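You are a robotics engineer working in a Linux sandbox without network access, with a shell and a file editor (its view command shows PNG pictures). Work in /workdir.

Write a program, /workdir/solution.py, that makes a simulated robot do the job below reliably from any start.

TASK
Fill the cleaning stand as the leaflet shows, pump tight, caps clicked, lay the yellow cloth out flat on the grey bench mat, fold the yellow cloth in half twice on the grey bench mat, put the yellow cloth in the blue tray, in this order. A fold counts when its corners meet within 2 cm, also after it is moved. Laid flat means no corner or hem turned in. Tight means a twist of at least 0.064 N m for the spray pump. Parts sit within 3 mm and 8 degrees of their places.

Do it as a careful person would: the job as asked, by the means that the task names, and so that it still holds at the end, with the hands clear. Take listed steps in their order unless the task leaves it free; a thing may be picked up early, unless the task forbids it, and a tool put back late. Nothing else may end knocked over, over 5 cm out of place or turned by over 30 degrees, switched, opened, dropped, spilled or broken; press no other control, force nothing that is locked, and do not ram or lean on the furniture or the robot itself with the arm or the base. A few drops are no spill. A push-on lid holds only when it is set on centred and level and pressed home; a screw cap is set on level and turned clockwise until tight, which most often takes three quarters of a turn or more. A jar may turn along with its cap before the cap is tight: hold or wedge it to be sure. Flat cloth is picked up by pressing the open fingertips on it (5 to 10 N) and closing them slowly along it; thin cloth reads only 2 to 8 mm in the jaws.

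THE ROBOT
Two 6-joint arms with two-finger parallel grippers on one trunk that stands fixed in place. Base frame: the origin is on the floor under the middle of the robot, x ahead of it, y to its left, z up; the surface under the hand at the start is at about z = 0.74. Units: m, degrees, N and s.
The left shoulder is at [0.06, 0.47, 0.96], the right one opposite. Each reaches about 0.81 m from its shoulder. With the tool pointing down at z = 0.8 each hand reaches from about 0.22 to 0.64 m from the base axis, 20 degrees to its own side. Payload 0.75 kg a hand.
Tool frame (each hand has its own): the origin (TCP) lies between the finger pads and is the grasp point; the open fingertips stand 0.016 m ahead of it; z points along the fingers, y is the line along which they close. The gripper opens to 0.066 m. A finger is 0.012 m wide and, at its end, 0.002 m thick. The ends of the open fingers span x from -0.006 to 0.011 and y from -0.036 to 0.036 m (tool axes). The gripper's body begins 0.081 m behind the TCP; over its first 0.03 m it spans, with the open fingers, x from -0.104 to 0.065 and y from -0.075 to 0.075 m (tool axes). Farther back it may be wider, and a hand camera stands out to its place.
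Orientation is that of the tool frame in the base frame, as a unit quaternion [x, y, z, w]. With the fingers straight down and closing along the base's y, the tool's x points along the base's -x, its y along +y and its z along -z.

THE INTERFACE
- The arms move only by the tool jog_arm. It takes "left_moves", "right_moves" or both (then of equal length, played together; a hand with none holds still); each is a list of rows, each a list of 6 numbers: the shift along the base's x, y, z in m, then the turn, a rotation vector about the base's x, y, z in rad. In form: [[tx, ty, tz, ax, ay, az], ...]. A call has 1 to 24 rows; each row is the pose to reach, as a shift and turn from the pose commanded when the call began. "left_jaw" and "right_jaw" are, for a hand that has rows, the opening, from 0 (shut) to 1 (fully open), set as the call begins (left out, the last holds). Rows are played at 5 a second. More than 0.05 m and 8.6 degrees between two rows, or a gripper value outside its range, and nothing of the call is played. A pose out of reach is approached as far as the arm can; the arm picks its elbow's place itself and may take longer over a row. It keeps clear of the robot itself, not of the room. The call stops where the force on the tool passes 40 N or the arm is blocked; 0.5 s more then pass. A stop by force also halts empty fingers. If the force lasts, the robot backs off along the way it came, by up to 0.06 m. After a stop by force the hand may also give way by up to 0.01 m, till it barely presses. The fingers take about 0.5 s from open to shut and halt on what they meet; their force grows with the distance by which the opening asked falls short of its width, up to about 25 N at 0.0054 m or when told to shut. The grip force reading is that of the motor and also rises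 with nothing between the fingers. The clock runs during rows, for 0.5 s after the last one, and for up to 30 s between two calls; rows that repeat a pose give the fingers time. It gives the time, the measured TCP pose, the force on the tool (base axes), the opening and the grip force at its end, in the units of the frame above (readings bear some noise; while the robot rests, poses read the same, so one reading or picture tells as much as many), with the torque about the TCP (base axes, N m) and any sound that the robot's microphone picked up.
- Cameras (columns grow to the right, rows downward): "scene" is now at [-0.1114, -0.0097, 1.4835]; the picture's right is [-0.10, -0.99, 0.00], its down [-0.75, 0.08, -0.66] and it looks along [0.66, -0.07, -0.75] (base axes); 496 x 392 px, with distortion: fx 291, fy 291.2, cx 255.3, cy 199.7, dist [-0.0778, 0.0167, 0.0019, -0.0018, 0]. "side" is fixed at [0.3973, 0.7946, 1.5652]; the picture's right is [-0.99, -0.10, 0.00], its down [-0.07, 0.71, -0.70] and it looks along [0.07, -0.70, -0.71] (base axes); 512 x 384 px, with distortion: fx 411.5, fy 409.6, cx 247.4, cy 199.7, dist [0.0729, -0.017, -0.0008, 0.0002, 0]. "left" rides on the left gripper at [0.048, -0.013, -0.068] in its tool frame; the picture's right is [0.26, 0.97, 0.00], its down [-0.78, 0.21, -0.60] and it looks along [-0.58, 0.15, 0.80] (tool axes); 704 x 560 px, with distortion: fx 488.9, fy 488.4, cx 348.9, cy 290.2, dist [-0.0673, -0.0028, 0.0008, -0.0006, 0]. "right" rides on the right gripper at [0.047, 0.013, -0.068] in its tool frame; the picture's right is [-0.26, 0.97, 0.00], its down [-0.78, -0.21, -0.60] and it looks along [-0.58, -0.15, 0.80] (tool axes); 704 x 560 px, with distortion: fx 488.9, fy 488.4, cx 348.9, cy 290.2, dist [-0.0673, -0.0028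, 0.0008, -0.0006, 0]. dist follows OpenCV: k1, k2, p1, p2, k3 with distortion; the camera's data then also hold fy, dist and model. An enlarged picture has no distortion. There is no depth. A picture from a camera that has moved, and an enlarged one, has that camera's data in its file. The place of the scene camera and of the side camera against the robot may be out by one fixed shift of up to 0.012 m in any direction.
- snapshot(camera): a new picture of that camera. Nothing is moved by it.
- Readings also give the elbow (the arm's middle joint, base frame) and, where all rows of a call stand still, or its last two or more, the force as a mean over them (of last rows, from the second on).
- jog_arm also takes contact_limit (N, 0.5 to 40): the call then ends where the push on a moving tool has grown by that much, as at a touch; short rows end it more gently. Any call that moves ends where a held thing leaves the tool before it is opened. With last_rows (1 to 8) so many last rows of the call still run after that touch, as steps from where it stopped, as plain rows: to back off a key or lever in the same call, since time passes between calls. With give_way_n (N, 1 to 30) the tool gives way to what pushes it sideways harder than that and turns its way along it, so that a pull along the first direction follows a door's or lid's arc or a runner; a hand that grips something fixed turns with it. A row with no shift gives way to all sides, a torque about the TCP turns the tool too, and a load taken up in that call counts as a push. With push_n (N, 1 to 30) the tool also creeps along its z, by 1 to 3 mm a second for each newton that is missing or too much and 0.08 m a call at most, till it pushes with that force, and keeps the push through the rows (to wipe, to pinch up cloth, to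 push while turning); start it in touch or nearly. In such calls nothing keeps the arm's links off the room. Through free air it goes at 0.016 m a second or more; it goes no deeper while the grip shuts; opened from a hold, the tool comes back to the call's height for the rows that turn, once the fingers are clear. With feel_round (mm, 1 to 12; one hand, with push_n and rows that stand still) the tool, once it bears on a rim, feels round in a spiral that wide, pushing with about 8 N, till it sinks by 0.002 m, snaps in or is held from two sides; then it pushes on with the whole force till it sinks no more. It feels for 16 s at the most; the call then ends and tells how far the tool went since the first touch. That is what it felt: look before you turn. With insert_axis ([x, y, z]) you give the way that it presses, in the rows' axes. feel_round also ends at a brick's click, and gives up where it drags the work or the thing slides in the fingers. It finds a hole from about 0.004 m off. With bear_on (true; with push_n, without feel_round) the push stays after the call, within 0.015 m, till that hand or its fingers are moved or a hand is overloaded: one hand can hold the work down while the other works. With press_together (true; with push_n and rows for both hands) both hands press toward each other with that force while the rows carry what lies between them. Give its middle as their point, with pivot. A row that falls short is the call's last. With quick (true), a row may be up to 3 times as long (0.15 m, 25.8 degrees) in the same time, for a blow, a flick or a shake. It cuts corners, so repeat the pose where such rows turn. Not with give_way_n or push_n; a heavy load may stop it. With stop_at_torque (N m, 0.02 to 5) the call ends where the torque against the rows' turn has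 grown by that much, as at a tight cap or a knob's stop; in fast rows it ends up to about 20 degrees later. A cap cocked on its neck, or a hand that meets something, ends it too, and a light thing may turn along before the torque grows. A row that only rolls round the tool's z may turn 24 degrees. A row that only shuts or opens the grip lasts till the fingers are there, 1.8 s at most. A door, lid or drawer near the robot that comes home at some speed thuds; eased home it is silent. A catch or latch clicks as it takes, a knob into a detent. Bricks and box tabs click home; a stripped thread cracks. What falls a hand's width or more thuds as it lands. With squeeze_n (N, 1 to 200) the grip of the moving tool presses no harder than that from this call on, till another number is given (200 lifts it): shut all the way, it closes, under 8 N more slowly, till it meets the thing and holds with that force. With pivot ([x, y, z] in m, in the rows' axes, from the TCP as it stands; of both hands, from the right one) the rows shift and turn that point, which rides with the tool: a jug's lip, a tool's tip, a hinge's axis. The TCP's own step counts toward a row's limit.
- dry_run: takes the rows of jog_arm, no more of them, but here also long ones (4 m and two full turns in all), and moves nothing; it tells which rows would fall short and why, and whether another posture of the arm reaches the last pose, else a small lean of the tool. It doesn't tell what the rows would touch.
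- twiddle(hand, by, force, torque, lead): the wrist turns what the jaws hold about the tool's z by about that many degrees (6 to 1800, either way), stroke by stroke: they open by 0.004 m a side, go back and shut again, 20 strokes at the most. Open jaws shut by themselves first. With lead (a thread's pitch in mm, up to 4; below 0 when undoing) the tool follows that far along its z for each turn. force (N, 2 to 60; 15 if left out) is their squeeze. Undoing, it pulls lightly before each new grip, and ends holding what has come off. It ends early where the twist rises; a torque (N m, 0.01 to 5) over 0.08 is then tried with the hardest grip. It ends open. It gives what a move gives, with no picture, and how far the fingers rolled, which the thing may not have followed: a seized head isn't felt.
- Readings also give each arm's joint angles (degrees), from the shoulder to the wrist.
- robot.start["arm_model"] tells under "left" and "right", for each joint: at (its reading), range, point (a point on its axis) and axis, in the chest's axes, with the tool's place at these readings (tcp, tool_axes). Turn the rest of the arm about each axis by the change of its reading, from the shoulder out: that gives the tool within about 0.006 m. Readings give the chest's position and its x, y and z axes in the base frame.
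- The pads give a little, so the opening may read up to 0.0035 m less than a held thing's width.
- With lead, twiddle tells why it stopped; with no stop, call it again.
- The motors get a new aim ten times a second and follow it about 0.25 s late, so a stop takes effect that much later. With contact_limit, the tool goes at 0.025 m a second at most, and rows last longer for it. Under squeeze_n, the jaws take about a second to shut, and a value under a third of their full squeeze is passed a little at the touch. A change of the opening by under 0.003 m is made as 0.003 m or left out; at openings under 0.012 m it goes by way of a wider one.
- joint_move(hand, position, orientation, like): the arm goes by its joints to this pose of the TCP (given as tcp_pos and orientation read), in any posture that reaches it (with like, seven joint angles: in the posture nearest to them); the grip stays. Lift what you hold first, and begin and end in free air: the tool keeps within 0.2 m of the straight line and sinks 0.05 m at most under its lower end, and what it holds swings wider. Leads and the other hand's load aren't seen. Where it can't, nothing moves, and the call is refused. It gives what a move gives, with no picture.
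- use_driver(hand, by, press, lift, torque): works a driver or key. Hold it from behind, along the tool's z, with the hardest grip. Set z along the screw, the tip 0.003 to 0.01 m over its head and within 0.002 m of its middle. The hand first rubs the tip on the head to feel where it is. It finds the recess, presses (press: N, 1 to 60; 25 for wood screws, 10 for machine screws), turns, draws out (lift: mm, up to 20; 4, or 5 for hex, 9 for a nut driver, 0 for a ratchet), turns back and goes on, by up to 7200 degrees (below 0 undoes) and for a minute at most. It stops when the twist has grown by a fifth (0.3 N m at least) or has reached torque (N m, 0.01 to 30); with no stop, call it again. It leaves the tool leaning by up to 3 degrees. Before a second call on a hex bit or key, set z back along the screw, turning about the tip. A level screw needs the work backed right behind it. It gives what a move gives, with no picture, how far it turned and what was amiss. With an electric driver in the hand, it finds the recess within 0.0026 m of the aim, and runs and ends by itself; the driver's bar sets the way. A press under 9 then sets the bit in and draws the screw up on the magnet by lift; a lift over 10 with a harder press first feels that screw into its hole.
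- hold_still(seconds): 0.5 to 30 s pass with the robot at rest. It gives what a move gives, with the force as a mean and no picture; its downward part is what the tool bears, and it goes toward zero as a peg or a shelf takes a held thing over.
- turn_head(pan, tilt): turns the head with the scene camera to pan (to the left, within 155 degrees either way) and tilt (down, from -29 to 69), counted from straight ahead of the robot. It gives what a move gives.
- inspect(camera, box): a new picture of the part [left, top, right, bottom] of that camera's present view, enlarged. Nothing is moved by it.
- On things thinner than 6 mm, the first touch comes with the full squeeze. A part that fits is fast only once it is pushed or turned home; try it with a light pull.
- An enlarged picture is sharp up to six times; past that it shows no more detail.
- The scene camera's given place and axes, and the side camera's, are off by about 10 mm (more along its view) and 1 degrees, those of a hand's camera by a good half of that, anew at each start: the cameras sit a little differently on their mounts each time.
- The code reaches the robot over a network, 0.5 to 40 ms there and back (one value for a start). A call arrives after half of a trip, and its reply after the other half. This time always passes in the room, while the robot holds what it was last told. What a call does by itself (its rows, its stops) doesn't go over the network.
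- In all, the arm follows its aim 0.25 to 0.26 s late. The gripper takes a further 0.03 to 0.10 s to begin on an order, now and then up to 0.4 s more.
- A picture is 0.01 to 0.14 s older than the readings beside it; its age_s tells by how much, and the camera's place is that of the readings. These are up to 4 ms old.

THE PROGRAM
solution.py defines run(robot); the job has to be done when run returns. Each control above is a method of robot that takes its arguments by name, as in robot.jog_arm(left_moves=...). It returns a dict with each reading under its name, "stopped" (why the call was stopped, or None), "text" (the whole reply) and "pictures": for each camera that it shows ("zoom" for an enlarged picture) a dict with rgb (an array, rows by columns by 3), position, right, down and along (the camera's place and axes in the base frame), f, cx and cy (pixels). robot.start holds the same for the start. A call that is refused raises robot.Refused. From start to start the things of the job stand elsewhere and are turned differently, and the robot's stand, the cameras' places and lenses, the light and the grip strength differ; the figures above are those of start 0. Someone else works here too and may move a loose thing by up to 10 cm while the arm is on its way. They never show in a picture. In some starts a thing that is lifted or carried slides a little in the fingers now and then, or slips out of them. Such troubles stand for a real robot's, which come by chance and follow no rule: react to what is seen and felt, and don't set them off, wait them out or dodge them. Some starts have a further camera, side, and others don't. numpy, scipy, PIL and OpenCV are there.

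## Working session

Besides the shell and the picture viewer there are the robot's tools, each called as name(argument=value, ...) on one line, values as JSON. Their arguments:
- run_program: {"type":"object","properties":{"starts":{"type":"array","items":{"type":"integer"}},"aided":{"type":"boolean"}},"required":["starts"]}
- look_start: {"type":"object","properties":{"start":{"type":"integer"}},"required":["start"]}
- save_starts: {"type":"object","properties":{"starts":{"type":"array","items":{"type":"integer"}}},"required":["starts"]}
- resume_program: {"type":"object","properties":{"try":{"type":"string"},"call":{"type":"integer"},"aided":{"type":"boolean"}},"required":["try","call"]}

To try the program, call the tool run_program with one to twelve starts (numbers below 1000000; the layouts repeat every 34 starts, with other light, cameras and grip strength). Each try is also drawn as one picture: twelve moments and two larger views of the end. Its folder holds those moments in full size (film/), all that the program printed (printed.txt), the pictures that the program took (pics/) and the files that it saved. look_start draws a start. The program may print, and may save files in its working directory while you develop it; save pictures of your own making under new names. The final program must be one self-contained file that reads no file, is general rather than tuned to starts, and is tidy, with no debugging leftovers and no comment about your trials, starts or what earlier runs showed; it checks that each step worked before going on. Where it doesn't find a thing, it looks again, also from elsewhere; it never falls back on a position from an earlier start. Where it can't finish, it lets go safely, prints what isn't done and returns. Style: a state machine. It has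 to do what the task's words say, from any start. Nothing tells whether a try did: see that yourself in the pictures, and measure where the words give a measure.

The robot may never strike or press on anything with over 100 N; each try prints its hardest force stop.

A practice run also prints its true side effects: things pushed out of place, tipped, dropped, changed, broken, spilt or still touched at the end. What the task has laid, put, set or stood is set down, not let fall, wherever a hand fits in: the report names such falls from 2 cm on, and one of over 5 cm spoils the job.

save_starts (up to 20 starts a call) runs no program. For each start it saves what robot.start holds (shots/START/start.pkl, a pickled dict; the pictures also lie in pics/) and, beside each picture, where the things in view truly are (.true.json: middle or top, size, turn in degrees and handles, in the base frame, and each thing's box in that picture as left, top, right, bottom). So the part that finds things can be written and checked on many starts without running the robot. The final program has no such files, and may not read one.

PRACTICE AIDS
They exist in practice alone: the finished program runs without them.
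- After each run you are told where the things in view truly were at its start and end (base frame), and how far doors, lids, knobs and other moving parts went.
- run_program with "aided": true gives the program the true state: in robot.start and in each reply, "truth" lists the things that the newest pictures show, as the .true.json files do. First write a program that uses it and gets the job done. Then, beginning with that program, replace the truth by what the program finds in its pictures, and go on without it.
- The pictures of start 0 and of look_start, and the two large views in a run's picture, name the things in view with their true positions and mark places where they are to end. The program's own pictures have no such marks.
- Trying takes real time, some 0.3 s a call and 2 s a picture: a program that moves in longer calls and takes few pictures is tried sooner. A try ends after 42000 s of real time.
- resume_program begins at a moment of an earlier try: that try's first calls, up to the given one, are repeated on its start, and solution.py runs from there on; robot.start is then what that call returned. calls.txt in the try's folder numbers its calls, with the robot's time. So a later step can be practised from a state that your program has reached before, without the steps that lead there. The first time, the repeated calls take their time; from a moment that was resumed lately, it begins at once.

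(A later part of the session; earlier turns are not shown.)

```bash
cd /workdir/dev; cat t_np.py; python3 tn.py 028_195 0 2000 'Trouble|no plan|FOLD|SHAPE|ACTION|<' | cut -c1-190
```

```text
"""t_np.py RUN_S:n ..: why a fold has no plan"""
from dv import *
import pickle,collections,sys
np.set_printoptions(precision=3,suppress=True,linewidth=200)
sol.note=lambda *a:None
def setup(a):
    nm,n=a.split(':'); nm=nm.replace('_','_start'); n=int(n); R=Run(nm)
    b=restored(R.dir+'/state/%04d.pkl'%n); b.cell=type('C',(),dict(calibration=R.cal))
    return R,n,b,Folder(b)
if __name__=='__main__':
  for a in sys.argv[1:]:
    R,n,b,F=setup(a); O=Outline(R.view(n),1); k=folds_shown(O); O=Outline(R.view(n),2**k); q=O.quad(); print(a,k,q[:,:2].ravel(),'near',F.near_edge(),'tray',b.things['tray'].pose.p)
    why=collections.Counter(); old=Trouble.__init__
    def init(s,m): why[m[:30],'>'.join(f.name for f in __import__('traceback').extract_stack()[1:-1])]+=1; Exception.__init__(s,m)
    Trouble.__init__=init
    try: p=(F.plan_first_fold if k==0 else F.plan_second_fold)(q); print('ok',p[2][:,:2].ravel())
    except Trouble: print(why)
    Trouble.__init__=old
[193 245s] < jog_arm | heard: snap
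[257 322s] < jog_arm | heard: snap
[294 369s] SHAPE [187.76 88.55 227.85 146.17] [254.41 212.56] fill 0.910 area 0.231 [(0.0), (0.0), (0.4), (0.0), (0.9), (0.0), (1.0)]
[294 369s] ACTION 0.3435046114689235 [(([ 0.4 , -0.12]), (0.3840097948287772)), (([ 0.53, -0.31]), (1.0))] stuck False
[305 383s] < jog_arm stopped in row 1 (left hand): the held thing left the tool; the commanded pose is now the measured one | stopped in row 1 (left hand): the held thing left the tool; the 
[330 423s] SHAPE [291.31 123.17 317.05 87.19] [381.48 247.65] fill 1.534 area 0.410 [(0.0), (1.0), (0.0), (0.8), (0.0)]
[330 423s] ACTION 0.0381385762762683 [(([ 0.28, -0.05]), (1.0)), (([ 0.37, -0.33]), (0.0))] stuck False
[361 470s] SHAPE [295.64 202.74 295.89 233.67] [365.08 369.35] fill 1.027 area 0.735 [(1.0), (0.5), (0.5), (0.7), (0.3), (0.9), (0.4)]
[362 470s] ACTION 0.06699899570746723 [(([ 0.28, -0.15]), (0.6747537163474825)), (([ 0.52, -0.11]), (0.508960997100437))] stuck False
[389 519s] SHAPE [280.46 270.74 281.02 267.13] [389.36 388.17] fill 1.035 area 0.869 [(0.6), (1.0), (0.3), (0.9)]
[390 519s] ACTION 0.0035449569559574024 [(([ 0.41, -0.12]), (0.0)), (([ 0.49, -0.4 ]), (0.8521703546557683))] stuck False
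[422 570s] SHAPE [295.76 281.14 295.66 231.16] [409.88 369.91] fill 1.036 area 0.864 [(0.7), (0.8), (0.9), (0.7)]
[422 570s] ACTION 0.6076502546892587 [(([ 0.33, -0.05]), (0.7970127501323607)), (([ 0.27, -0.33]), (0.9201443520354908))] stuck False
[453 620s] SHAPE [291.12 290.4 294.47 290.35] [412.64 412.09] fill 1.021 area 0.964 [(0.8), (0.9), (0.8), (1.0)]
[453 620s] FOLD 1 [[ 0.29 -0.2 0.74] [ 0.59 -0.27 0.74]]
[474 655s] Trouble in fold: the left hand cannot hold the cloth where it has to.
[489 677s] SHAPE [195.93 287.92 184.24 297.26] [344.11 353.48] fill 1.029 area 0.635 [(0.7), (0.5), (0.9), (1.0)]
[489 677s] ACTION 0.3123008487371565 [(([ 0.35, -0.06]), (0.5087591711125381)), (([ 0.63, -0.14]), (0.6729862665856795))] stuck False
[520 730s] SHAPE [288.03 145.83 293.95 156.68] [329.04 326.74] fill 1.016 area 0.497 [(1.0), (0.7), (1.0), (1.0)]
[520 730s] ACTION 0.5604971373375705 [(([ 0.35, -0.1 ]), (0.7452103678428316)), (([ 0.36, -0.39]), (1.0))] stuck False
[529 742s] < jog_arm stopped in row 1 (right hand): the held thing left the tool; the commanded pose is now the measured one | stopped in row 1 (right hand): the held thing left the tool; th
[553 781s] SHAPE [292.71 292.95 296.86 289.44] [410.2 418.47] fill 1.010 area 0.963 [(0.9), (0.9), (1.0), (0.8)]
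[553 781s] FOLD 1 [[ 0.29 -0.2 0.74] [ 0.59 -0.27 0.74]]
[574 820s] Trouble in fold: the left hand cannot hold the cloth where it has to.
[589 843s] SHAPE [203.67 289.05 199.88 287.45] [344.15 359.39] fill 1.031 area 0.666 [(0.0), (0.3), (1.0), (0.8)]
[589 843s] ACTION 0.1674921246514598 [(([ 0.34, -0.04]), (0.3206648362427517)), (([ 0.29, -0.24]), (1.0))] stuck False
[615 884s] SHAPE [175.05 235.04 199.11 251.92] [283.59 328.34] fill 1.082 area 0.541 [(0.1), (0.0), (0.8), (0.5), (0.0)]
[615 884s] ACTION 0.004898359595872834 [(([ 0.24, -0.17]), (0.0)), (([ 0.48, -0.18]), (0.0))] stuck False
[649 936s] SHAPE [293.54 253.65 291.32 212.27] [386.36 359.75] fill 1.036 area 0.780 [(0.5), (0.8), (1.0), (1.0)]
[649 936s] ACTION 0.8529360549268404 [(([ 0.36, -0.04]), (0.8338128646903558)), (([ 0.3 , -0.32]), (1.0))] stuck False
[679 985s] SHAPE [292.08 292.59 294.9 292.43] [412.35 416.36] fill 1.011 area 0.964 [(0.9), (1.0), (1.0), (1.0)]
[679 985s] FOLD 1 [[ 0.29 -0.2 0.74] [ 0.59 -0.27 0.74]]
[711 1038s] SHAPE [139.79 303.65 136.1 291.66] [328.42 327.59] fill 1.069 area 0.487 [(0.1), (0.2), (0.9), (0.7)]
[711 1038s] no plan the left hand cannot hold the cloth where it has to
[711 1038s] ACTION 0.03300221494112183 [(([ 0.32, -0.1 ]), (0.16931491913290386)), (([ 0.58, -0.3 ]), (0.6683816429052739))] stuck False
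[744 1087s] SHAPE [215.12 134.35 163.57 175.69] [267.54 216.13] fill 1.066 area 0.335 [(0.1), (0.2), (0.9), (1.0), (0.6)]
```

```bash
cd /workdir/dev; python3 tn.py 028_52 0 2000 'Trouble|no plan|FOLD|SHAPE|<|screwed|TRUE (spray|dust|blue|green|swab)' | cut -c1-210
```

```text
[39 56s] TRUE spray bottle ([0.5, 0.207, 0.786], 0, 99.0, [0.745, 0.827]) None
[53 78s] TRUE spray pump ([0.499, 0.207, 0.812], 7, -131.0, [0.767, 0.857]) ([0.5, 0.207, 0.786], 0, 99.0, [0.745, 0.827])
[82 104s] screwed False 0.47114199832420933
[82 104s] TRUE spray pump ([0.499, 0.207, 0.809], 0, -87.0, [0.765, 0.853]) ([0.499, 0.207, 0.786], 0, 98.0, [0.745, 0.827])
[112 137s] screwed False 3.114600602447948
[112 137s] TRUE spray pump ([0.499, 0.207, 0.806], 0, -48.0, [0.762, 0.85]) ([0.499, 0.207, 0.786], 0, 89.0, [0.745, 0.827])
[156 188s] screwed True 5.118724053391754
[156 188s] TRUE spray pump ([0.499, 0.207, 0.805], 0, 96.0, [0.761, 0.849]) ([0.499, 0.207, 0.786], 0, 89.0, [0.745, 0.827])
[170 205s] TRUE blue cap ([0.499, 0.207, 0.844], 0, -46.0, [0.833, 0.854]) ([0.499, 0.207, 0.805], 0, 96.0, [0.761, 0.849])
[178 214s] < jog_arm | heard: snap
[183 217s] TRUE blue cap ([0.499, 0.207, 0.842], 0, -46.0, [0.832, 0.853]) ([0.499, 0.207, 0.805], 0, 96.0, [0.761, 0.849])
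[201 236s] TRUE dust brush ([0.499, 0.159, 0.8], 1, -140.0, [0.745, 0.855]) None
[216 259s] Trouble in mount: the swab tube is not in its place.
[242 287s] TRUE green cap ([0.499, 0.123, 0.82], 0, 3.0, [0.812, 0.828]) ([0.499, 0.123, 0.783], 0, 107.0, [0.745, 0.82])
[246 292s] < jog_arm | heard: snap
[251 295s] TRUE green cap ([0.499, 0.123, 0.819], 0, 3.0, [0.811, 0.827]) ([0.499, 0.123, 0.783], 0, 107.0, [0.745, 0.82])
[270 320s] TRUE dust blower ([0.498, 0.077, 0.804], 0, 121.0, [0.745, 0.863]) None
[276 324s] SHAPE [198.27 216.77 88.51 269.13] [274.71 274.97] fill 1.044 area 0.385 [(1.0), (0.0), (0.0), (0.3), (0.0), (0.8)]
[311 378s] SHAPE [270.37 168.37 253.37 45.9 ] [293.62 251.29] fill 1.248 area 0.353 [(0.7), (1.0), (0.6), (0.4)]
[320 389s] < jog_arm stopped in row 1 (right hand): the held thing left the tool; the commanded pose is now the measured one | stopped in row 1 (right hand): the held thing left the tool; th
[345 426s] SHAPE [102.76 257.43 28.46 277.57] [287.44 257.92] fill 1.753 area 0.329 [(0.4), (0.6), (0.0), (0.7), (0.9)]
[365 457s] SHAPE [299.33 107.19 302.11 90.22] [347.7 281.62] fill 1.297 area 0.400 [(0.0), (1.0), (0.7), (0.5), (0.7)]
[377 472s] < jog_arm stopped in row 1 (right hand): the held thing left the tool; the commanded pose is now the measured one | stopped in row 1 (right hand): the held thing left the tool; th
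[393 496s] < jog_arm stopped in row 8 (left hand): the held thing left the tool; the commanded pose is now the measured one | stopped in row 8 (left hand): the held thing left the tool; the 
[393 496s] Trouble in spread: the move was stopped: stopped in row 8 (left hand): the held thing left the tool; the commanded pose is now the measured one.
[394 499s] < jog_arm stopped in row 9 (left hand): the force on the tool passed its limit at 40 N (the readings are from after the stop); the commanded pose is now the measured one | stops s
[394 499s] Trouble in recover: the move was stopped: stopped in row 9 (left hand): the force on the tool passed its limit at 40 N (the readings are from after the stop); the commanded pose i
[397 504s] < joint_move | stops so far: 1, the hardest at 40 N
[401 512s] < joint_move | stops so far: 1, the hardest at 40 N
[404 515s] SHAPE [175.27 124.4 183.47 103.06] [227.15 195.96] fill 1.025 area 0.229 [(0.0), (0.7), (1.0), (0.4), (0.7), (1.0)]
[423 540s] SHAPE [181.52 120.72 183.56 96.29] [221.81 201.71] fill 1.008 area 0.220 [(0.9), (0.0), (0.0), (1.0), (0.0), (1.0)]
[452 591s] SHAPE [270.74 247.6 285.51 290.48] [403.89 367.66] fill 1.018 area 0.839 [(0.5), (1.0), (1.0)]
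[483 644s] SHAPE [291.78 290.71 287.12 286.34] [406.44 410.9 ] fill 1.028 area 0.954 [(0.7), (1.0), (1.0), (0.9)]
[483 644s] no plan there is no room to fold the cloth
[493 686s] < jog_arm stopped in row 1 (left hand): the held thing left the tool; the commanded pose is now the measured one | stops so far: 1, the hardest at 40 N / stopped in row 1 (left ha
[495 694s] < jog_arm stopped in row 3 (left hand): the held thing left the tool; the commanded pose is now the measured one | stops so far: 1, the hardest at 40 N / stopped in row 3 (left ha
[495 694s] Trouble in spread: the move was stopped: stopped in row 3 (left hand): the held thing left the tool; the commanded pose is now the measured one.
[503 704s] < joint_move | stops so far: 1, the hardest at 40 N
[507 712s] < joint_move | stops so far: 1, the hardest at 40 N
[510 714s] SHAPE [286.93 284.69 291.28 293.8 ] [404.64 413.16] fill 1.015 area 0.943 [(0.7), (1.0), (1.0), (1.0)]
[510 714s] no plan there is no room to fold the cloth
[540 793s] SHAPE [285.67 289.91 292.93 290.17] [407.96 411.31] fill 1.022 area 0.953 [(0.7), (0.9), (1.0), (0.9)]
[540 793s] FOLD 1 [[ 0.29 -0.19 0.74] [ 0.58 -0.28 0.74]]
[572 846s] SHAPE [132.77 301.52 141.09 291.66] [330.11 323.08] fill 1.075 area 0.485 [(0.2), (0.4), (0.4), (0.9)]
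[572 846s] no plan the left hand cannot hold the cloth where it has to
[603 895s] SHAPE [292.55 144.21 293.67 148.99] [325.74 329.68] fill 1.026 area 0.490 [(0.9), (0.7), (1.0), (0.4)]
[613 907s] < jog_arm stopped in row 1 (left hand): the held thing left the tool; the commanded pose is now the measured one | stops so far: 1, the hardest at 40 N / stopped in row 1 (left ha
[616 911s] < joint_move | stops so far: 1, the hardest at 40 N
[617 912s] < joint_move | stops so far: 1, the hardest at 40 N
[636 942s] SHAPE [204.24 286.89 294.25 163.43] [330.69 322.41] fill 1.134 area 0.669 [(0.9), (0.0), (0.8), (0.9), (1.0)]
[666 989s] SHAPE [283.65 293.52 293.28 291.17] [406.95 414.37] fill 1.020 area 0.956 [(0.7), (0.8), (0.7), (1.0)]
[666 989s] FOLD 1 [[ 0.29 -0.19 0.74] [ 0.58 -0.28 0.74]]
[698 1037s] SHAPE [132.69 294.47 139.03 293.99] [321.14 326.97] fill 1.077 area 0.478 [(0.2), (0.5), (0.7), (0.2), (0.3)]
[698 1037s] no plan the left hand cannot hold the cloth where it has to
[707 1050s] < jog_arm stopped in row 1 (right hand): the held thing left the tool; the commanded pose is now the measured one | stops so far: 1, the hardest at 40 N / stopped in row 1 (right
[710 1053s] < joint_move | stops so far: 1, the hardest at 40 N
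[711 1054s] < joint_move | stops so far: 1, the hardest at 40 N
[730 1086s] SHAPE [293.49 136.74 293.61 147.19] [326.72 325.35] fill 1.043 area 0.483 [(0.8), (0.3), (1.0), (1.0)]
```

```bash
cd /workdir/dev; cat t_cplan.py; grep -n "def within_reach" -A12 ../parts/*.py | head -30; grep -n "PLATFORM_EDGE" ../parts/*.py | head; cat t_tw.py | head -20; python3 t_np.py 028_52:483 028_52:572 028_195:711
```

```text
"""cloth planning on all layouts from true corners"""
from t_plan import *
import os
np.set_printoptions(precision=2,suppress=True,linewidth=200)
sol.note=lambda *a:None
class C:
    def __init__(s,p,e1,e2): s.place=at_height(p,0.743); s.edges=np.array([unit(at_height(e1,0)),unit(at_height(e2,0))]); s.inward=unit(s.edges.sum(0)); s.quality=1
class O:
    def __init__(s,q): s.q=q
    def quad(s): return s.q
class Stop(Exception): pass
class FakeCell:
    class calibration:
        joints_for=staticmethod(inverse)
def tilt(P): return '%d'%round(angle_between(P.R[:,2],-UP)/DEG)
def yt(x): return '%d/%s'%(round(bearing(-x.tool.R[:,0])/DEG),tilt(x.tool))
def stop(*a): raise Stop
for s in (map(int,sys.argv[1:]) if len(sys.argv)>1 else range(34)):
    b,tr=layout(s); T=truth(s); t0=time.time(); b.cell=FakeCell
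    for n in MOUNTS: b.things[n].pose=seat_of(n,b.things[MOUNTS[n][0]])
    F=Folder(b); pl=F.work_place(); out='%2d %.2f %.2f pl %.3f %+.3f '%(s,*tr[:2],pl[0],pl[1]-tr[1])
    c=np.array(T['yellow cloth']['own_corners']); a=unit(at_height(c[2]-c[3],0)); n=np.cross(UP,a)
    c3,c2=C(c[3],a,n),C(c[2],n,-a)
    try: p,w=F.plan_hang(pl,c3,c2); out+='|h'
    except Trouble as e: out+='|nohang '+str(e)[4:16]
    for st in (0,1):
        try: p,w=cheapest(F.plan_drag,[(h,pl,c3,st) for h in HANDS])
        except Trouble as e: out+='|nodrag%d'%st
    X,Y=AHEAD,LEFT; q=np.array([pl+Y*0.15,pl-Y*0.15,pl-Y*0.15+X*0.3,pl+Y*0.15+X*0.3])
    try:
        p,w=F.plan_hang(pl,C(q[0],-Y,X),C(q[1],X,Y))
        w=F.plan_lay_toward(p,pl,0.135,0); out+=' lay %.2f '%((w[0]['left']*TIP).p[0]-pl[0])+tilt(w[0]['left'])
        for half in (0.135,0.06):
            w=F.plan_lay_away(p,pl,half,0); out+=' away %.2f '%((w[-1]['left']*TIP).p[0]-pl[0])+tilt(w[-1]['left'])
        for nm,A,B in (('far',C(q[3],-Y,-X),C(q[2],-X,Y)),('L',C(q[3],-Y,-X),C(q[0],X,-Y)),('L2',C(q[0],X,-Y),C(q[3],-Y,-X)),('R',C(q[1],X,Y),C(q[2],-X,Y)),('R2',C(q[2],-X,Y),C(q[1],X,Y))):
            try: F.plan_hang(pl,A,B); out+=' '+nm
            except Trouble: pass
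        if 'short' in os.environ: print(out,'%.1fs'%(time.time()-t0),flush=True); continue
        for half in (0.103,0.152): F.level_with(p,pl,half,0,0.15,HANGING+0.055)
        for st in TRAIL: F.posed({'right':p['right']},{'right':pl+st})
    except Trouble as e: out+='|noagain '+str(e)
    try:
        p,w,e=F.plan_first_fold(q); u=unit(e[1]-e[0]); v=np.cross(UP,u)
        out+=' |f1 x%.3f '%e[0][0]+' '.join(yt(x) for x in p.values())+' y%.2f th%d max %d %d '%((e[0]+v*0.075)[1],round(bearing(u)/DEG),*[max(int(tilt(x[h])) for x in w) for h in HANDS])+'rel '+','.join(tilt(x) for x in F.posed(p,{'left':e[0]+u*0.016+v*0.032+UP*0.017,'right':e[1]-u*0.016+v*0.032+UP*0.017},wrap(bearing(u)+np.pi/2)).values())
        q=np.array([e[0]+v*0.15,e[0],e[1],e[1]+v*0.15])
        p,w,e=F.plan_second_fold(q); out+=' |f2 '+' '.join(yt(x) for x in p.values())+' g%.0f'%(F.arms_gap({h:x.tool for h,x in p.items()},0.045)*1e3)
        for bk in (0.11,0.05,0): P=F.short_of(p,e,bk,0); out+=' '+','.join('%d'%round(np.arcsin(-x.R[:,2]@u)/DEG) for x in P.values())
        q=np.array([e[0]-u*0.15,e[1]-u*0.15,e[1],e[0]]); F.peek=stop; F.open_sides=[-v,u]
        F.move_stack(O(q),b.things["tray"].pose)
    except Stop: out+='|stow'
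    except Trouble as e: out+=' !'+str(e)
    print(out,'%.1fs'%(time.time()-t0),flush=True)
../parts/p20_body.py:71:def within_reach(hand, pose, bend=16 * DEG):
../parts/p20_body.py-72-    """Whether the joints can take the tool there, with some room to their limits."""
../parts/p20_body.py-73-    q = inverse(hand, pose)
../parts/p20_body.py-74-    return (q[1] < 79 * DEG and bend < q[2] < 136 * DEG and abs(q[3]) < 150 * DEG
../parts/p20_body.py-75-            and 10 * DEG < q[4] < 120 * DEG and abs(q[5]) < 166 * DEG)
../parts/p20_body.py-76-
../parts/p20_body.py-77-
../parts/p20_body.py-78-def fingertip_drop(R, width):
../parts/p20_body.py-79-    """How far the fingertips reach below the TCP."""
../parts/p20_body.py-80-    return -(np.concatenate(finger_pieces(width)[:2]) @ R[2]).min()
../parts/p20_body.py-81-
../parts/p20_body.py-82-
../parts/p20_body.py:7:PLATFORM_EDGE = np.array([0.178, 0.862])  # x and z of the upper front edge of the robot's body
../parts/p60_see.py:162:    grey = ((votes(views, CELLS, 0, 0, "grey") > 0.5) & (CELLS[..., 0] > PLATFORM_EDGE[0] + 0.05)).astype(np.uint8)
../parts/p65_bench.py:197:        room = np.minimum(room, length(np.maximum(points[:, ::2] - PLATFORM_EDGE, 0)))
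../parts/p85_cloth.py:263:        return max(self.bench.mat_point(0.008, 0)[0], PLATFORM_EDGE[0] + 0.085)
../parts/p85_cloth.py:292:                  and corner.place[0] > PLATFORM_EDGE[0] + 0.06] for hand in HANDS)
import sys,glob,re
from dv import *
np.set_printoptions(precision=0,suppress=True,linewidth=200)
for run in sys.argv[1:]:
  for d in sorted(glob.glob(f'/workdir/runs/{run}_start*')):
    N=open(d+'/notes.txt').read(); tw=[(int(m[0]),m[1]) for m in re.findall(r'\[(\d+) \d+s\]   twisted (.*)',N)]
    if not tw: continue
    R=Run(d.split('/')[-1]); n=[a for a,_ in tw]; T=[R.tool(k,'left') for k in n]
    lean=np.array([angle_between(t.R[:,2],-UP)/DEG for t in T]); F=np.array([length(np.array(R.L[k][1]['left_contact_force'])) for k in n])
    err=np.array([[float(x) for x in re.findall(r'\[(.*?)\]',s)[0].split()] for _,s in tw])
    tr=np.array([[float(x) for x in m] for m in re.findall(r'pump (\S+) bottle (\S+) rel \S+ z (\S+) (\S+) tilt (\S+)',N)])
    db=(np.diff(tr[:,1])+180)%360-180; dp=(np.diff(tr[:,0])+180)%360-180
    t=[int(x) for x in re.findall(r'\[\d+ (\d+)s\]   twisted',N)]
    print(d[14:],'x %.0f'%(T[0].p[0]*1e3),'lean %.0f'%np.median(lean),'bend',np.percentile([R.q[k]['left'][2]/DEG for k in n],[0,100]),'F',np.percentile(F,[50,100]),'dz %.1f'%err[:,2].mean(),'dxy %.1f'%length(err[:,:2]).mean(),'pump %d bottle %d'%(-dp.sum(),-db.sum()),'zb',np.percentile(tr[:,3]*1e3,[50,100]),'seat',(tr[[0,-1],2]-tr[[0,-1],3])*1e3,'cut',N.count('Trouble in tighten'),'force',N.count('(left hand): the force on the tool passed'),'t',t[-1]-t[0])
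028_52:483 0 [ 0.24  -0.01   0.24  -0.302  0.531 -0.294  0.527 -0.007] near 0.263 tray [ 0.388 -0.434  0.739]
Counter({('the cloth is out of reach', 'plan_first_fold>near_pinches>plan_pinches'): 36, ('the left hand cannot hold the ', 'plan_first_fold>plan_second_fold><genexpr>>posed>held_at'): 4, ('there is no room to fold the c', 'plan_first_fold'): 1})
028_52:572 1 [ 0.326 -0.1    0.284 -0.226  0.57  -0.323  0.605 -0.186] near 0.263 tray [ 0.388 -0.434  0.739]
Counter({('the left hand cannot hold the ', 'plan_second_fold><genexpr>>posed>held_at'): 1})
028_195:711 1 [ 0.323 -0.099  0.288 -0.234  0.585 -0.298  0.608 -0.164] near 0.2640000000000001 tray [ 0.438 -0.532  0.74 ]
Counter({('the left hand cannot hold the ', 'plan_second_fold><genexpr>>posed>held_at'): 1})
```

```bash
cd /workdir; grep -h -A1 "screwed True" runs/02[1-8]*/notes.txt | grep -oE "screwed True [0-9.]{3}|TRUE spray pump \(\[[0-9., -]*\]" | sed 's/TRUE spray pump (\[.*, //' | paste - - | sort | uniq -c | sort -k5 | awk '{printf "%s/%s ", $4,$5}'; echo; grep -n "THREAD_TRAVEL" parts/*.py; sed -n '/def screwed_down/,/^    def press_home/p' parts/p75_stand.py
```

```text
5.2/0.803] 5.5/0.803] 5.7/0.803] 7.0/0.803] 7.1/0.803] 7.3/0.803] 7.5/0.803] 7.9/0.803] 6.1/0.803] 6.4/0.803] 6.7/0.803] 6.2/0.803] 6.3/0.803] 6.8/0.803] 5.1/0.805] 
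parts/p75_stand.py:6:THREAD_TURNS, THREAD_TRAVEL, BOTTLE_PLAY = 740 * DEG, 0.0035, 0.006
parts/p90_job.py:126:        if stuck and down > THREAD_TRAVEL:
    def screwed_down(self):
        """How far the pump has gone down the bottle's neck."""
        seat = self.bench.seat("spray pump")
        self.check_mount("spray pump", seat)
        return seat.p[2] - self.bench.things["spray pump"].pose.p[2]
```

```bash
cd /workdir/dev; python3 tn.py 028_52 112 157 | cut -c1-200; sed -n '1,12p;/def tighten/,/def screwed_down/p' ../parts/p75_stand.py; python3 t_tw.py 028
```

```text
[112 137s] on seat spray pump 0.8355704697986577 0.6751353
[112 137s] mounted spray pump 0.8355704697986577 [ 0.06 -0.07 -3.11] 0.04885917547044062
[112 137s] screwed False 3.114600602447948
[112 137s] TRUE spray pump ([0.499, 0.207, 0.806], 0, -48.0, [0.762, 0.85]) ([0.499, 0.207, 0.786], 0, 89.0, [0.745, 0.827])
[112 137s] STATE choose spray pump
[112 137s] STATE tighten spray pump
[116 150s] hover spray pump 0.8289473684210527 [-0.36 0.64 -0.36]
[117 152s] at [1.04 1.14 1.28]
[118 153s] width 21.6 22.4
[119 155s] twisted 5 0.13 [-7.34 3.21 -3.58] [ 7.2 1.9 -4.7] 0.0218
[120 155s] TRUE twist Tz 0.14 lag 0.19 pump -70.0 bottle 90.0 rel -160.0 z 0.807 0.787 tilt 6 6
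[121 157s] twisted 10 0.18 [-4.38 4.62 -3.53] [ 8. -5.3 -8.3] 0.0218
[122 157s] TRUE twist Tz 0.17 lag 0.79 pump -108.0 bottle 90.0 rel 162.0 z 0.807 0.787 tilt 6 6
[123 158s] twisted 12 0.17 [-2.98 4.84 -3.05] [ 5. -5.4 -8.3] 0.0218
[124 158s] TRUE twist Tz 0.17 lag 0.90 pump -124.0 bottle 90.0 rel 146.0 z 0.807 0.788 tilt 6 6
[129 165s] at [1.5 0.74 1.94]
[130 167s] width 21.3 22.4
[131 168s] twisted 3 0.13 [-7.98 2.48 -3.58] [ 4.8 4. -3.7] 0.0218
[132 168s] TRUE twist Tz 0.14 lag 0.57 pump -138.0 bottle 89.0 rel 133.0 z 0.807 0.787 tilt 5 5
[133 170s] twisted 6 0.15 [-7.04 5.35 -3.23] [ 4.3 2.6 -7.2] 0.0219
[134 170s] TRUE twist Tz 0.16 lag 0.27 pump -163.0 bottle 90.0 rel 107.0 z 0.807 0.787 tilt 6 6
[135 171s] twisted 8 0.19 [-5.51 5.49 -3.18] [13.3 -4.3 -6.5] 0.0219
[136 171s] TRUE twist Tz 0.18 lag 0.69 pump -179.0 bottle 90.0 rel 91.0 z 0.807 0.787 tilt 6 6
[141 177s] at [ 1.07 1.32 -0.56]
[142 179s] width 21.3 22.4
[143 180s] twisted 3 0.06 [-7.57 0.52 -3.28] [ 9.8 1. -4.2] 0.0219
[144 180s] TRUE twist Tz 0.07 lag 0.49 pump 162.0 bottle 90.0 rel 72.0 z 0.807 0.787 tilt 5 5
[145 181s] twisted 6 0.13 [-6.9 2.93 -3.29] [12.7 -3.4 -5.1] 0.0219
[146 181s] TRUE twist Tz 0.15 lag 0.81 pump 138.0 bottle 90.0 rel 48.0 z 0.807 0.788 tilt 6 6
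[147 182s] twisted 9 0.14 [-5.33 5.29 -2.87] [ 6.2 -3. -10.2] 0.0219
[148 182s] TRUE twist Tz 0.14 lag 0.88 pump 114.0 bottle 90.0 rel 24.0 z 0.807 0.788 tilt 6 6
[149 183s] twisted 11 0.21 [-4.09 5.65 -2.53] [ 3.6 -3. -11.5] 0.0219
[150 183s] TRUE twist Tz 0.21 lag 0.91 pump 97.0 bottle 90.0 rel 7.0 z 0.807 0.788 tilt 6 6
[156 188s] on seat spray pump 0.8379310344827586 0.7790022
[156 188s] mounted spray pump 0.8379310344827586 [ 0.62 0.22 -5.12] 0.15078841681095678
[156 188s] screwed True 5.118724053391754
[156 188s] TRUE spray pump ([0.499, 0.207, 0.805], 0, 96.0, [0.761, 0.849]) ([0.499, 0.207, 0.786], 0, 89.0, [0.745, 0.827])
[156 188s] STATE choose spray pump
[156 188s] STATE fetch blue cap
# ---------------------------------------------------------------- filling the stand

CLICK_FORCES = range(9, 76, 6)
COLLAR_GRIP, COLLAR_SQUEEZE = (0.0645, 0.014, 0.002), 16
STROKE_STEP, TURN_BETWEEN_LOOKS = 8 * DEG, 300 * DEG
THREAD_TURNS, THREAD_TRAVEL, BOTTLE_PLAY = 740 * DEG, 0.0035, 0.006
TIGHT_TWIST, STUCK_STROKES = 0.14, 2  # the twist as the wrist reads it, with its own friction
NUDGES = np.array([[0, 0, 0]] * 3 + [[1, 1, 0], [-1, -1, 0], [1, -1, 0], [-1, 1, 0]] * 2) * 1.3 * MM


class Fitter(Mover):
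    """Picks the parts up and mounts them."""
    def tighten(self):
        """Screw the pump on till stroke after stroke sticks, or it is time to look at it; returns whether they did.

        A stroke that sticks only after some way counts half: the pump may just have come home, or the bottle has turned along.
        """
        self.use("left")
        grip = Grip("spray pump", 0, *COLLAR_GRIP)
        tools = self.screwing_stroke(grip)
        first = self.hover_over(grip, tools[0], 0.014)
        tools, before = [tool.shifted(first.p - tools[0].p) for tool in tools], self.turned
        while True:
            self.reach_round(grip, tools[0])
            self.close_on(grip, COLLAR_SQUEEZE)
            done = self.twist(grip, len(tools))
            self.shake_off()
            if self.stuck >= STUCK_STROKES or self.turned - before > TURN_BETWEEN_LOOKS * (1 + self.stuck):
                self.let_go(grip.opening(0.014))
                return self.stuck >= STUCK_STROKES
            self.cell.grip({self.hand: grip.opening(0.014)})
            self.cell.follow({self.hand: [tool.toward(tool * HOVER, 0.2) for tool in tools[done - 1::-1]]})

    def screwed_down(self):
028_start144 x 500 lean 2 bend [61. 64.] F [ 9. 18.] dz -2.4 dxy 6.2 pump 709 bottle 19 zb [788. 791.] seat [23. 17.] cut 0 force 0 t 92
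028_start146 x 551 lean 1 bend [27. 36.] F [14. 27.] dz -1.7 dxy 5.8 pump 734 bottle 43 zb [788. 791.] seat [23. 17.] cut 2 force 2 t 126
028_start173 x 547 lean 2 bend [56. 57.] F [ 8. 21.] dz 2.4 dxy 6.1 pump 712 bottle 4 zb [787. 789.] seat [23. 17.] cut 0 force 0 t 93
028_start195 x 540 lean 8 bend [34. 35.] F [13. 28.] dz 2.2 dxy 7.3 pump 695 bottle -8 zb [788. 789.] seat [23. 17.] cut 0 force 0 t 96
028_start45 x 549 lean 4 bend [31. 38.] F [10. 33.] dz -0.0 dxy 6.6 pump 704 bottle 7 zb [788. 789.] seat [23. 17.] cut 0 force 0 t 99
028_start52 x 498 lean 2 bend [62. 63.] F [ 9. 15.] dz 0.3 dxy 6.4 pump 820 bottle 8 zb [787. 788.] seat [26. 19.] cut 0 force 3 t 95
028_start69 x 554 lean 2 bend [64. 66.] F [ 9. 16.] dz -3.5 dxy 6.1 pump 715 bottle 28 zb [787. 788.] seat [23. 17.] cut 0 force 0 t 91
028_start84 x 604 lean 1 bend [26. 27.] F [15. 28.] dz -3.7 dxy 6.5 pump 699 bottle 10 zb [787. 788.] seat [23. 17.] cut 0 force 0 t 117
028_start98 x 600 lean 2 bend [26. 39.] F [13. 24.] dz -2.0 dxy 6.3 pump 702 bottle 11 zb [787. 788.] seat [22. 17.] cut 0 force 0 t 101
```

```bash
cd /workdir/dev; python3 tn.py 028_52 53 112 'twist|at |width' | sed 's/TRUE twist//' | cut -c1-120 | paste - - | cut -c1-200; echo; python3 tn.py 028_144 55 165 'TRUE twist|twisted' | sed 's/TRUE twist//' | cut -c1-120 | paste - - | cut -c1-200 | tail -22; sed -n '/def twist/,/def tighten/p' ../parts/p75_stand.py
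```

```text
[53 78s] on seat spray pump 0.7238805970149254 0.68492335	[56 83s] on seat spray pump 0.6433333333333333 0.5850535
[57 85s] at [ 0.29 1.27 -1.65]	[58 86s] width 21.8 22.4
[59 88s] twisted 5 0.03 [-0.17 2.91 2.1 ] [11.8 -6.2 0.1] 0.0216	[60 88s]  Tz 0.02 lag 0.23 pump -163.0 bottle 98.0 rel 99.0 z 0.812 0.786 tilt 7 0
[61 89s] twisted 10 0.07 [-1.43 5.36 2.82] [ 8.3 -5.4 -0.1] 0.0214	[62 89s]  Tz 0.08 lag 0.54 pump 157.0 bottle 97.0 rel 60.0 z 0.813 0.787 tilt 7 2
[63 91s] twisted 15 0.10 [-0.61 8.53 3. ] [-0.6 -4.8 0.5] 0.0214	[64 91s]  Tz 0.11 lag 0.43 pump 117.0 bottle 96.0 rel 21.0 z 0.813 0.787 tilt 7 4
[65 92s] twisted 20 0.06 [5.55 7.89 3.18] [ 2.9 -7. 0.3] 0.0214	[66 92s]  Tz 0.06 lag 0.42 pump 78.0 bottle 96.0 rel -18.0 z 0.814 0.787 tilt 5 4
[67 94s] twisted 25 0.07 [7.95 4.02 2.91] [ 2.6 -7.2 2.9] 0.0214	[68 94s]  Tz 0.06 lag 0.82 pump 41.0 bottle 97.0 rel -56.0 z 0.813 0.787 tilt 1 4
[69 96s] twisted 30 0.04 [6.86 2.11 1.44] [-7.9 5.2 -1.2] 0.0213	[70 96s]  Tz 0.04 lag 0.23 pump 1.0 bottle 97.0 rel -96.0 z 0.812 0.787 tilt 1 4
[71 97s] twisted 35 0.01 [ 3.95 -0.73 1.56] [-6.9 9.1 0.2] 0.0213	[72 97s]  Tz 0.01 lag 0.42 pump -38.0 bottle 97.0 rel -135.0 z 0.812 0.788 tilt 1 4
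[73 99s] twisted 40 -0.03 [ 0.28 -1.05 1.48] [-0.6 9.3 -1. ] 0.0213	[74 99s]  Tz -0.02 lag 0.33 pump -78.0 bottle 98.0 rel -176.0 z 0.812 0.788 tilt 1 4
[75 99s] twisted 41 0.02 [ 0.14 -0.95 1.65] [6. 5.3 0.1] 0.0213	[76 99s]  Tz 0.03 lag 0.71 pump -86.0 bottle 98.0 rel 176.0 z 0.812 0.788 tilt 2 4
[82 104s] on seat spray pump 0.7710437710437711 0.7288882	[87 118s] at [ 0.97 1.42 -1.3 ]
[88 120s] width 21.6 22.4	[89 121s] twisted 5 0.06 [-5.49 0.83 2.13] [ 1.8 3.4 -3.6] 0.0219
[90 121s]  Tz 0.08 lag 0.41 pump -119.0 bottle 97.0 rel 144.0 z 0.81 0.787 tilt 4 4	[91 123s] twisted 10 0.13 [-3.73 2.77 3.32] [ 3.6 -1.7 -1.9] 0.0218
[92 123s]  Tz 0.14 lag 0.50 pump -159.0 bottle 97.0 rel 104.0 z 0.81 0.787 tilt 4 4	[93 124s] twisted 15 0.07 [-1.84 4.55 3.33] [ 5.3 -8.7 -0.4] 0.0218
[94 124s]  Tz 0.07 lag 0.31 pump 160.0 bottle 98.0 rel 62.0 z 0.81 0.788 tilt 4 4	[95 126s] twisted 20 0.06 [5.07 4.91 2.75] [-4.6 -4. -0.1] 0.0218
[96 126s]  Tz 0.06 lag 0.69 pump 121.0 bottle 91.0 rel 30.0 z 0.809 0.787 tilt 5 5	[97 127s] twisted 25 0.02 [7.68 1.04 2.41] [-5.3 -2.7 1. ] 0.0219
[98 127s]  Tz 0.02 lag 0.81 pump 81.0 bottle 90.0 rel -9.0 z 0.809 0.787 tilt 5 6	[99 129s] twisted 30 0.03 [ 6.96 -2.3 1.95] [ 1.4 -2. 5.1] 0.0219
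[100 129s]  Tz 0.01 lag 0.19 pump 41.0 bottle 90.0 rel -49.0 z 0.808 0.787 tilt 6 6	[101 130s] twisted 35 0.03 [ 4.82 -3.89 1.66] [-2.4 6.3 1.5] 0.0219
[102 130s]  Tz 0.04 lag 0.88 pump 1.0 bottle 90.0 rel -89.0 z 0.808 0.787 tilt 6 6	[103 132s] twisted 40 -0.01 [-1.03 -6.54 1.43] [1.1 5.8 0.1] 0.0219
[104 132s]  Tz 0.01 lag 0.39 pump -39.0 bottle 90.0 rel -129.0 z 0.808 0.787 tilt 6 6	[105 133s] twisted 41 0.03 [-2.38 -6.38 1.63] [-2.4 7.8 0. ] 0.0219
[106 133s]  Tz 0.04 lag 0.39 pump -47.0 bottle 90.0 rel -137.0 z 0.808 0.788 tilt 6 6	[112 137s] on seat spray pump 0.8355704697986577 0.6751353

[90 121s] twisted 11 0.16 [-3.79 5.39 -4.88] [ 2.5 -3.1 -5.1] 0.022	[91 121s]  Tz 0.16 lag 0.72 pump -121.0 bottle 120.0 rel 119.0 z 0.809 0.789 tilt 6 6
[98 131s] twisted 3 0.05 [-8.03 0.61 -0.86] [ 5.4 1.8 -4.7] 0.022	[99 131s]  Tz 0.05 lag 0.20 pump -137.0 bottle 120.0 rel 103.0 z 0.808 0.787 tilt 6 6
[100 132s] twisted 6 0.10 [-7.07 2.23 -0.79] [ 7.7 -1. -3. ] 0.022	[101 132s]  Tz 0.1 lag 0.39 pump -162.0 bottle 120.0 rel 78.0 z 0.807 0.788 tilt 6 6
[102 134s] twisted 9 0.12 [-6.14 2.58 -0.54] [11.2 -7.5 -5.4] 0.0217	[103 134s]  Tz 0.12 lag 0.81 pump 173.0 bottle 120.0 rel 53.0 z 0.807 0.788 tilt 6 6
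[104 135s] twisted 12 0.17 [-4.28 4.45 -0.24] [ 3.8 -5.4 -6.5] 0.0217	[105 135s]  Tz 0.16 lag 0.81 pump 149.0 bottle 120.0 rel 29.0 z 0.808 0.788 tilt 5 5
[106 136s] twisted 14 0.13 [-3.09 6. 0.03] [ 3.4 -6.7 -1.1] 0.0217	[107 136s]  Tz 0.13 lag 0.49 pump 132.0 bottle 120.0 rel 12.0 z 0.808 0.788 tilt 6 6
[108 137s] twisted 17 0.15 [-0.04 7.1 -0. ] [ 0.2 -7.2 -2.1] 0.0217	[109 137s]  Tz 0.16 lag 0.58 pump 108.0 bottle 120.0 rel -12.0 z 0.808 0.789 tilt 6 6
[110 138s] twisted 19 0.08 [2.18 6.7 0.03] [-0.8 -6.4 0.7] 0.0217	[111 138s]  Tz 0.09 lag 0.79 pump 92.0 bottle 120.0 rel -28.0 z 0.808 0.789 tilt 6 6
[112 139s] twisted 22 -0.01 [5.11 4.81 0.07] [-4.4 -4.5 0.4] 0.0217	[113 139s]  Tz 0.0 lag 0.60 pump 68.0 bottle 120.0 rel -52.0 z 0.808 0.789 tilt 6 6
[114 140s] twisted 25 0.00 [6.64 2.45 0.18] [-5.1 -3.5 2.6] 0.0217	[115 140s]  Tz 0.03 lag 0.30 pump 44.0 bottle 120.0 rel -76.0 z 0.807 0.789 tilt 6 6
[116 141s] twisted 28 -0.03 [7.23 0.09 0.13] [-14. 4.4 1.5] 0.0217	[117 141s]  Tz -0.02 lag 0.60 pump 20.0 bottle 120.0 rel -100.0 z 0.807 0.789 tilt 6 6
[118 143s] twisted 31 0.04 [ 6.51 -1.95 -0.35] [-7. 3.1 4.8] 0.0217	[119 143s]  Tz 0.04 lag 0.60 pump -4.0 bottle 120.0 rel -124.0 z 0.807 0.789 tilt 6 6
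[120 144s] twisted 34 -0.02 [ 5.38 -2.21 -0.8 ] [2.5 0.2 7.9] 0.0217	[121 144s]  Tz 0.0 lag 0.59 pump -29.0 bottle 120.0 rel -149.0 z 0.807 0.789 tilt 6 6
[122 145s] twisted 37 -0.03 [ 3.58 -3.93 -0.84] [0.2 4.3 2.1] 0.0217	[123 145s]  Tz -0.02 lag 0.60 pump -52.0 bottle 120.0 rel -172.0 z 0.807 0.789 tilt 6 6
[124 146s] twisted 40 0.13 [-0.09 -6.7 -0.82] [ 7.3 1.7 -0.3] 0.0217	[125 146s]  Tz 0.13 lag 0.72 pump -76.0 bottle 120.0 rel 164.0 z 0.807 0.789 tilt 6 6
[126 147s] twisted 41 0.04 [-2.35 -7.04 -0.75] [ 2.8 4.5 -0.3] 0.0217	[127 147s]  Tz 0.04 lag 0.59 pump -84.0 bottle 120.0 rel 156.0 z 0.807 0.789 tilt 6 6
[140 169s] twisted 3 0.04 [-3.41 -4.95 3.15] [-2.1 5.7 -1.1] 0.022	[141 169s]  Tz 0.03 lag 0.40 pump -103.0 bottle 120.0 rel 137.0 z 0.808 0.791 tilt 5 5
[142 170s] twisted 6 0.12 [-4.87 -3.07 2.15] [15.3 -7.1 3.1] 0.0223	[143 170s]  Tz 0.12 lag 0.80 pump -127.0 bottle 116.0 rel 117.0 z 0.807 0.79 tilt 5 5
[144 171s] twisted 9 0.16 [-4.09 0.84 0.72] [10.3 -6.7 -1.6] 0.0223	[145 171s]  Tz 0.15 lag 1.18 pump -150.0 bottle 111.0 rel 99.0 z 0.806 0.789 tilt 4 4
[146 172s] twisted 11 0.21 [-2.4 3.54 0.68] [11.3 -7.2 0.5] 0.022	[147 172s]  Tz 0.21 lag 0.90 pump -154.0 bottle 110.0 rel 96.0 z 0.806 0.789 tilt 4 4
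[154 182s] twisted 3 0.24 [-5.83 3.51 -1.77] [ 7.6 5.4 -4. ] 0.0223	[155 182s]  Tz 0.23 lag 1.20 pump -154.0 bottle 110.0 rel 96.0 z 0.804 0.787 tilt 4 4
[156 183s] twisted 5 0.29 [-4.83 7.02 -1.62] [ 4.8 5.5 -6.2] 0.0217	[157 183s]  Tz 0.28 lag 1.21 pump -154.0 bottle 110.0 rel 96.0 z 0.804 0.787 tilt 4 4
    def twist(self, grip, count):
        """Turn the held pump by the wrist, by that many steps or till it sticks; returns how many it made.

        To start the thread, the pump is pressed down, and at first not wedged.
        """
        arm, starting, done, stiff, free = self.arm, not self.turned, 0, 0, False
        rest = arm.aims_along([arm.pose.shifted(-UP * 0.002)])[0] + arm.pushing(-UP * 4) if starting else arm.resting()
        rolls = np.outer(np.arange(count), np.eye(6)[5]) * STROKE_STEP
        aims = [rest + roll + self.wedging(arm.q + roll, grip.held.world(UP * grip.height)) * (ramp(k, 6, 12) if starting else 1)
                for k, roll in enumerate(rolls)]
        while done < count and stiff < 2:
            rows = aims[done:done + (2 if stiff else 3 if self.stuck else 5)]
            stopped = self.cell.play({self.hand: rows})
            done, self.turned = done + len(rows), self.turned + len(rows) * STROKE_STEP
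            if stopped or arm.width < 0.018:
                self.wedge *= 0.85 if stopped and "force" in stopped else 1
                self.shake_off()
                raise Trouble("the stroke was cut short")
            twist = -arm.torque @ forward(self.hand, arm.q).R[:, 2]
            note("  twisted", done, "%.2f" % twist, (arm.pose.p - self.bench.things["spray pump"].point(0.0785)) * 1e3, arm.force, arm.width)
            probe("twist")
            stiff = stiff + 1 if twist > TIGHT_TWIST else 0
            free = free or done > 3 and not stiff
        self.stuck = np.clip(self.stuck + (stiff == 2) - 0.5 * free, 0, STUCK_STROKES - (self.turned < THREAD_TURNS))
        self.cell.play({self.hand: [rest + rolls[done - 1]]})
        return done

    def shake_off(self):
        """Open the fingers as wide as there is room, for the collar may cling to a fingertip."""
        roomy = [width for width in (0.044, 0.048, 0.054)
                 if self.bench.arm_room(self.hand, self.arm.pose, width, ["spray pump", "spray bottle"]) > 0.001]
        self.cell.grip({self.hand: max(roomy, default=0.04)}, 2, squeeze_n=200)

    def tighten(self):
```

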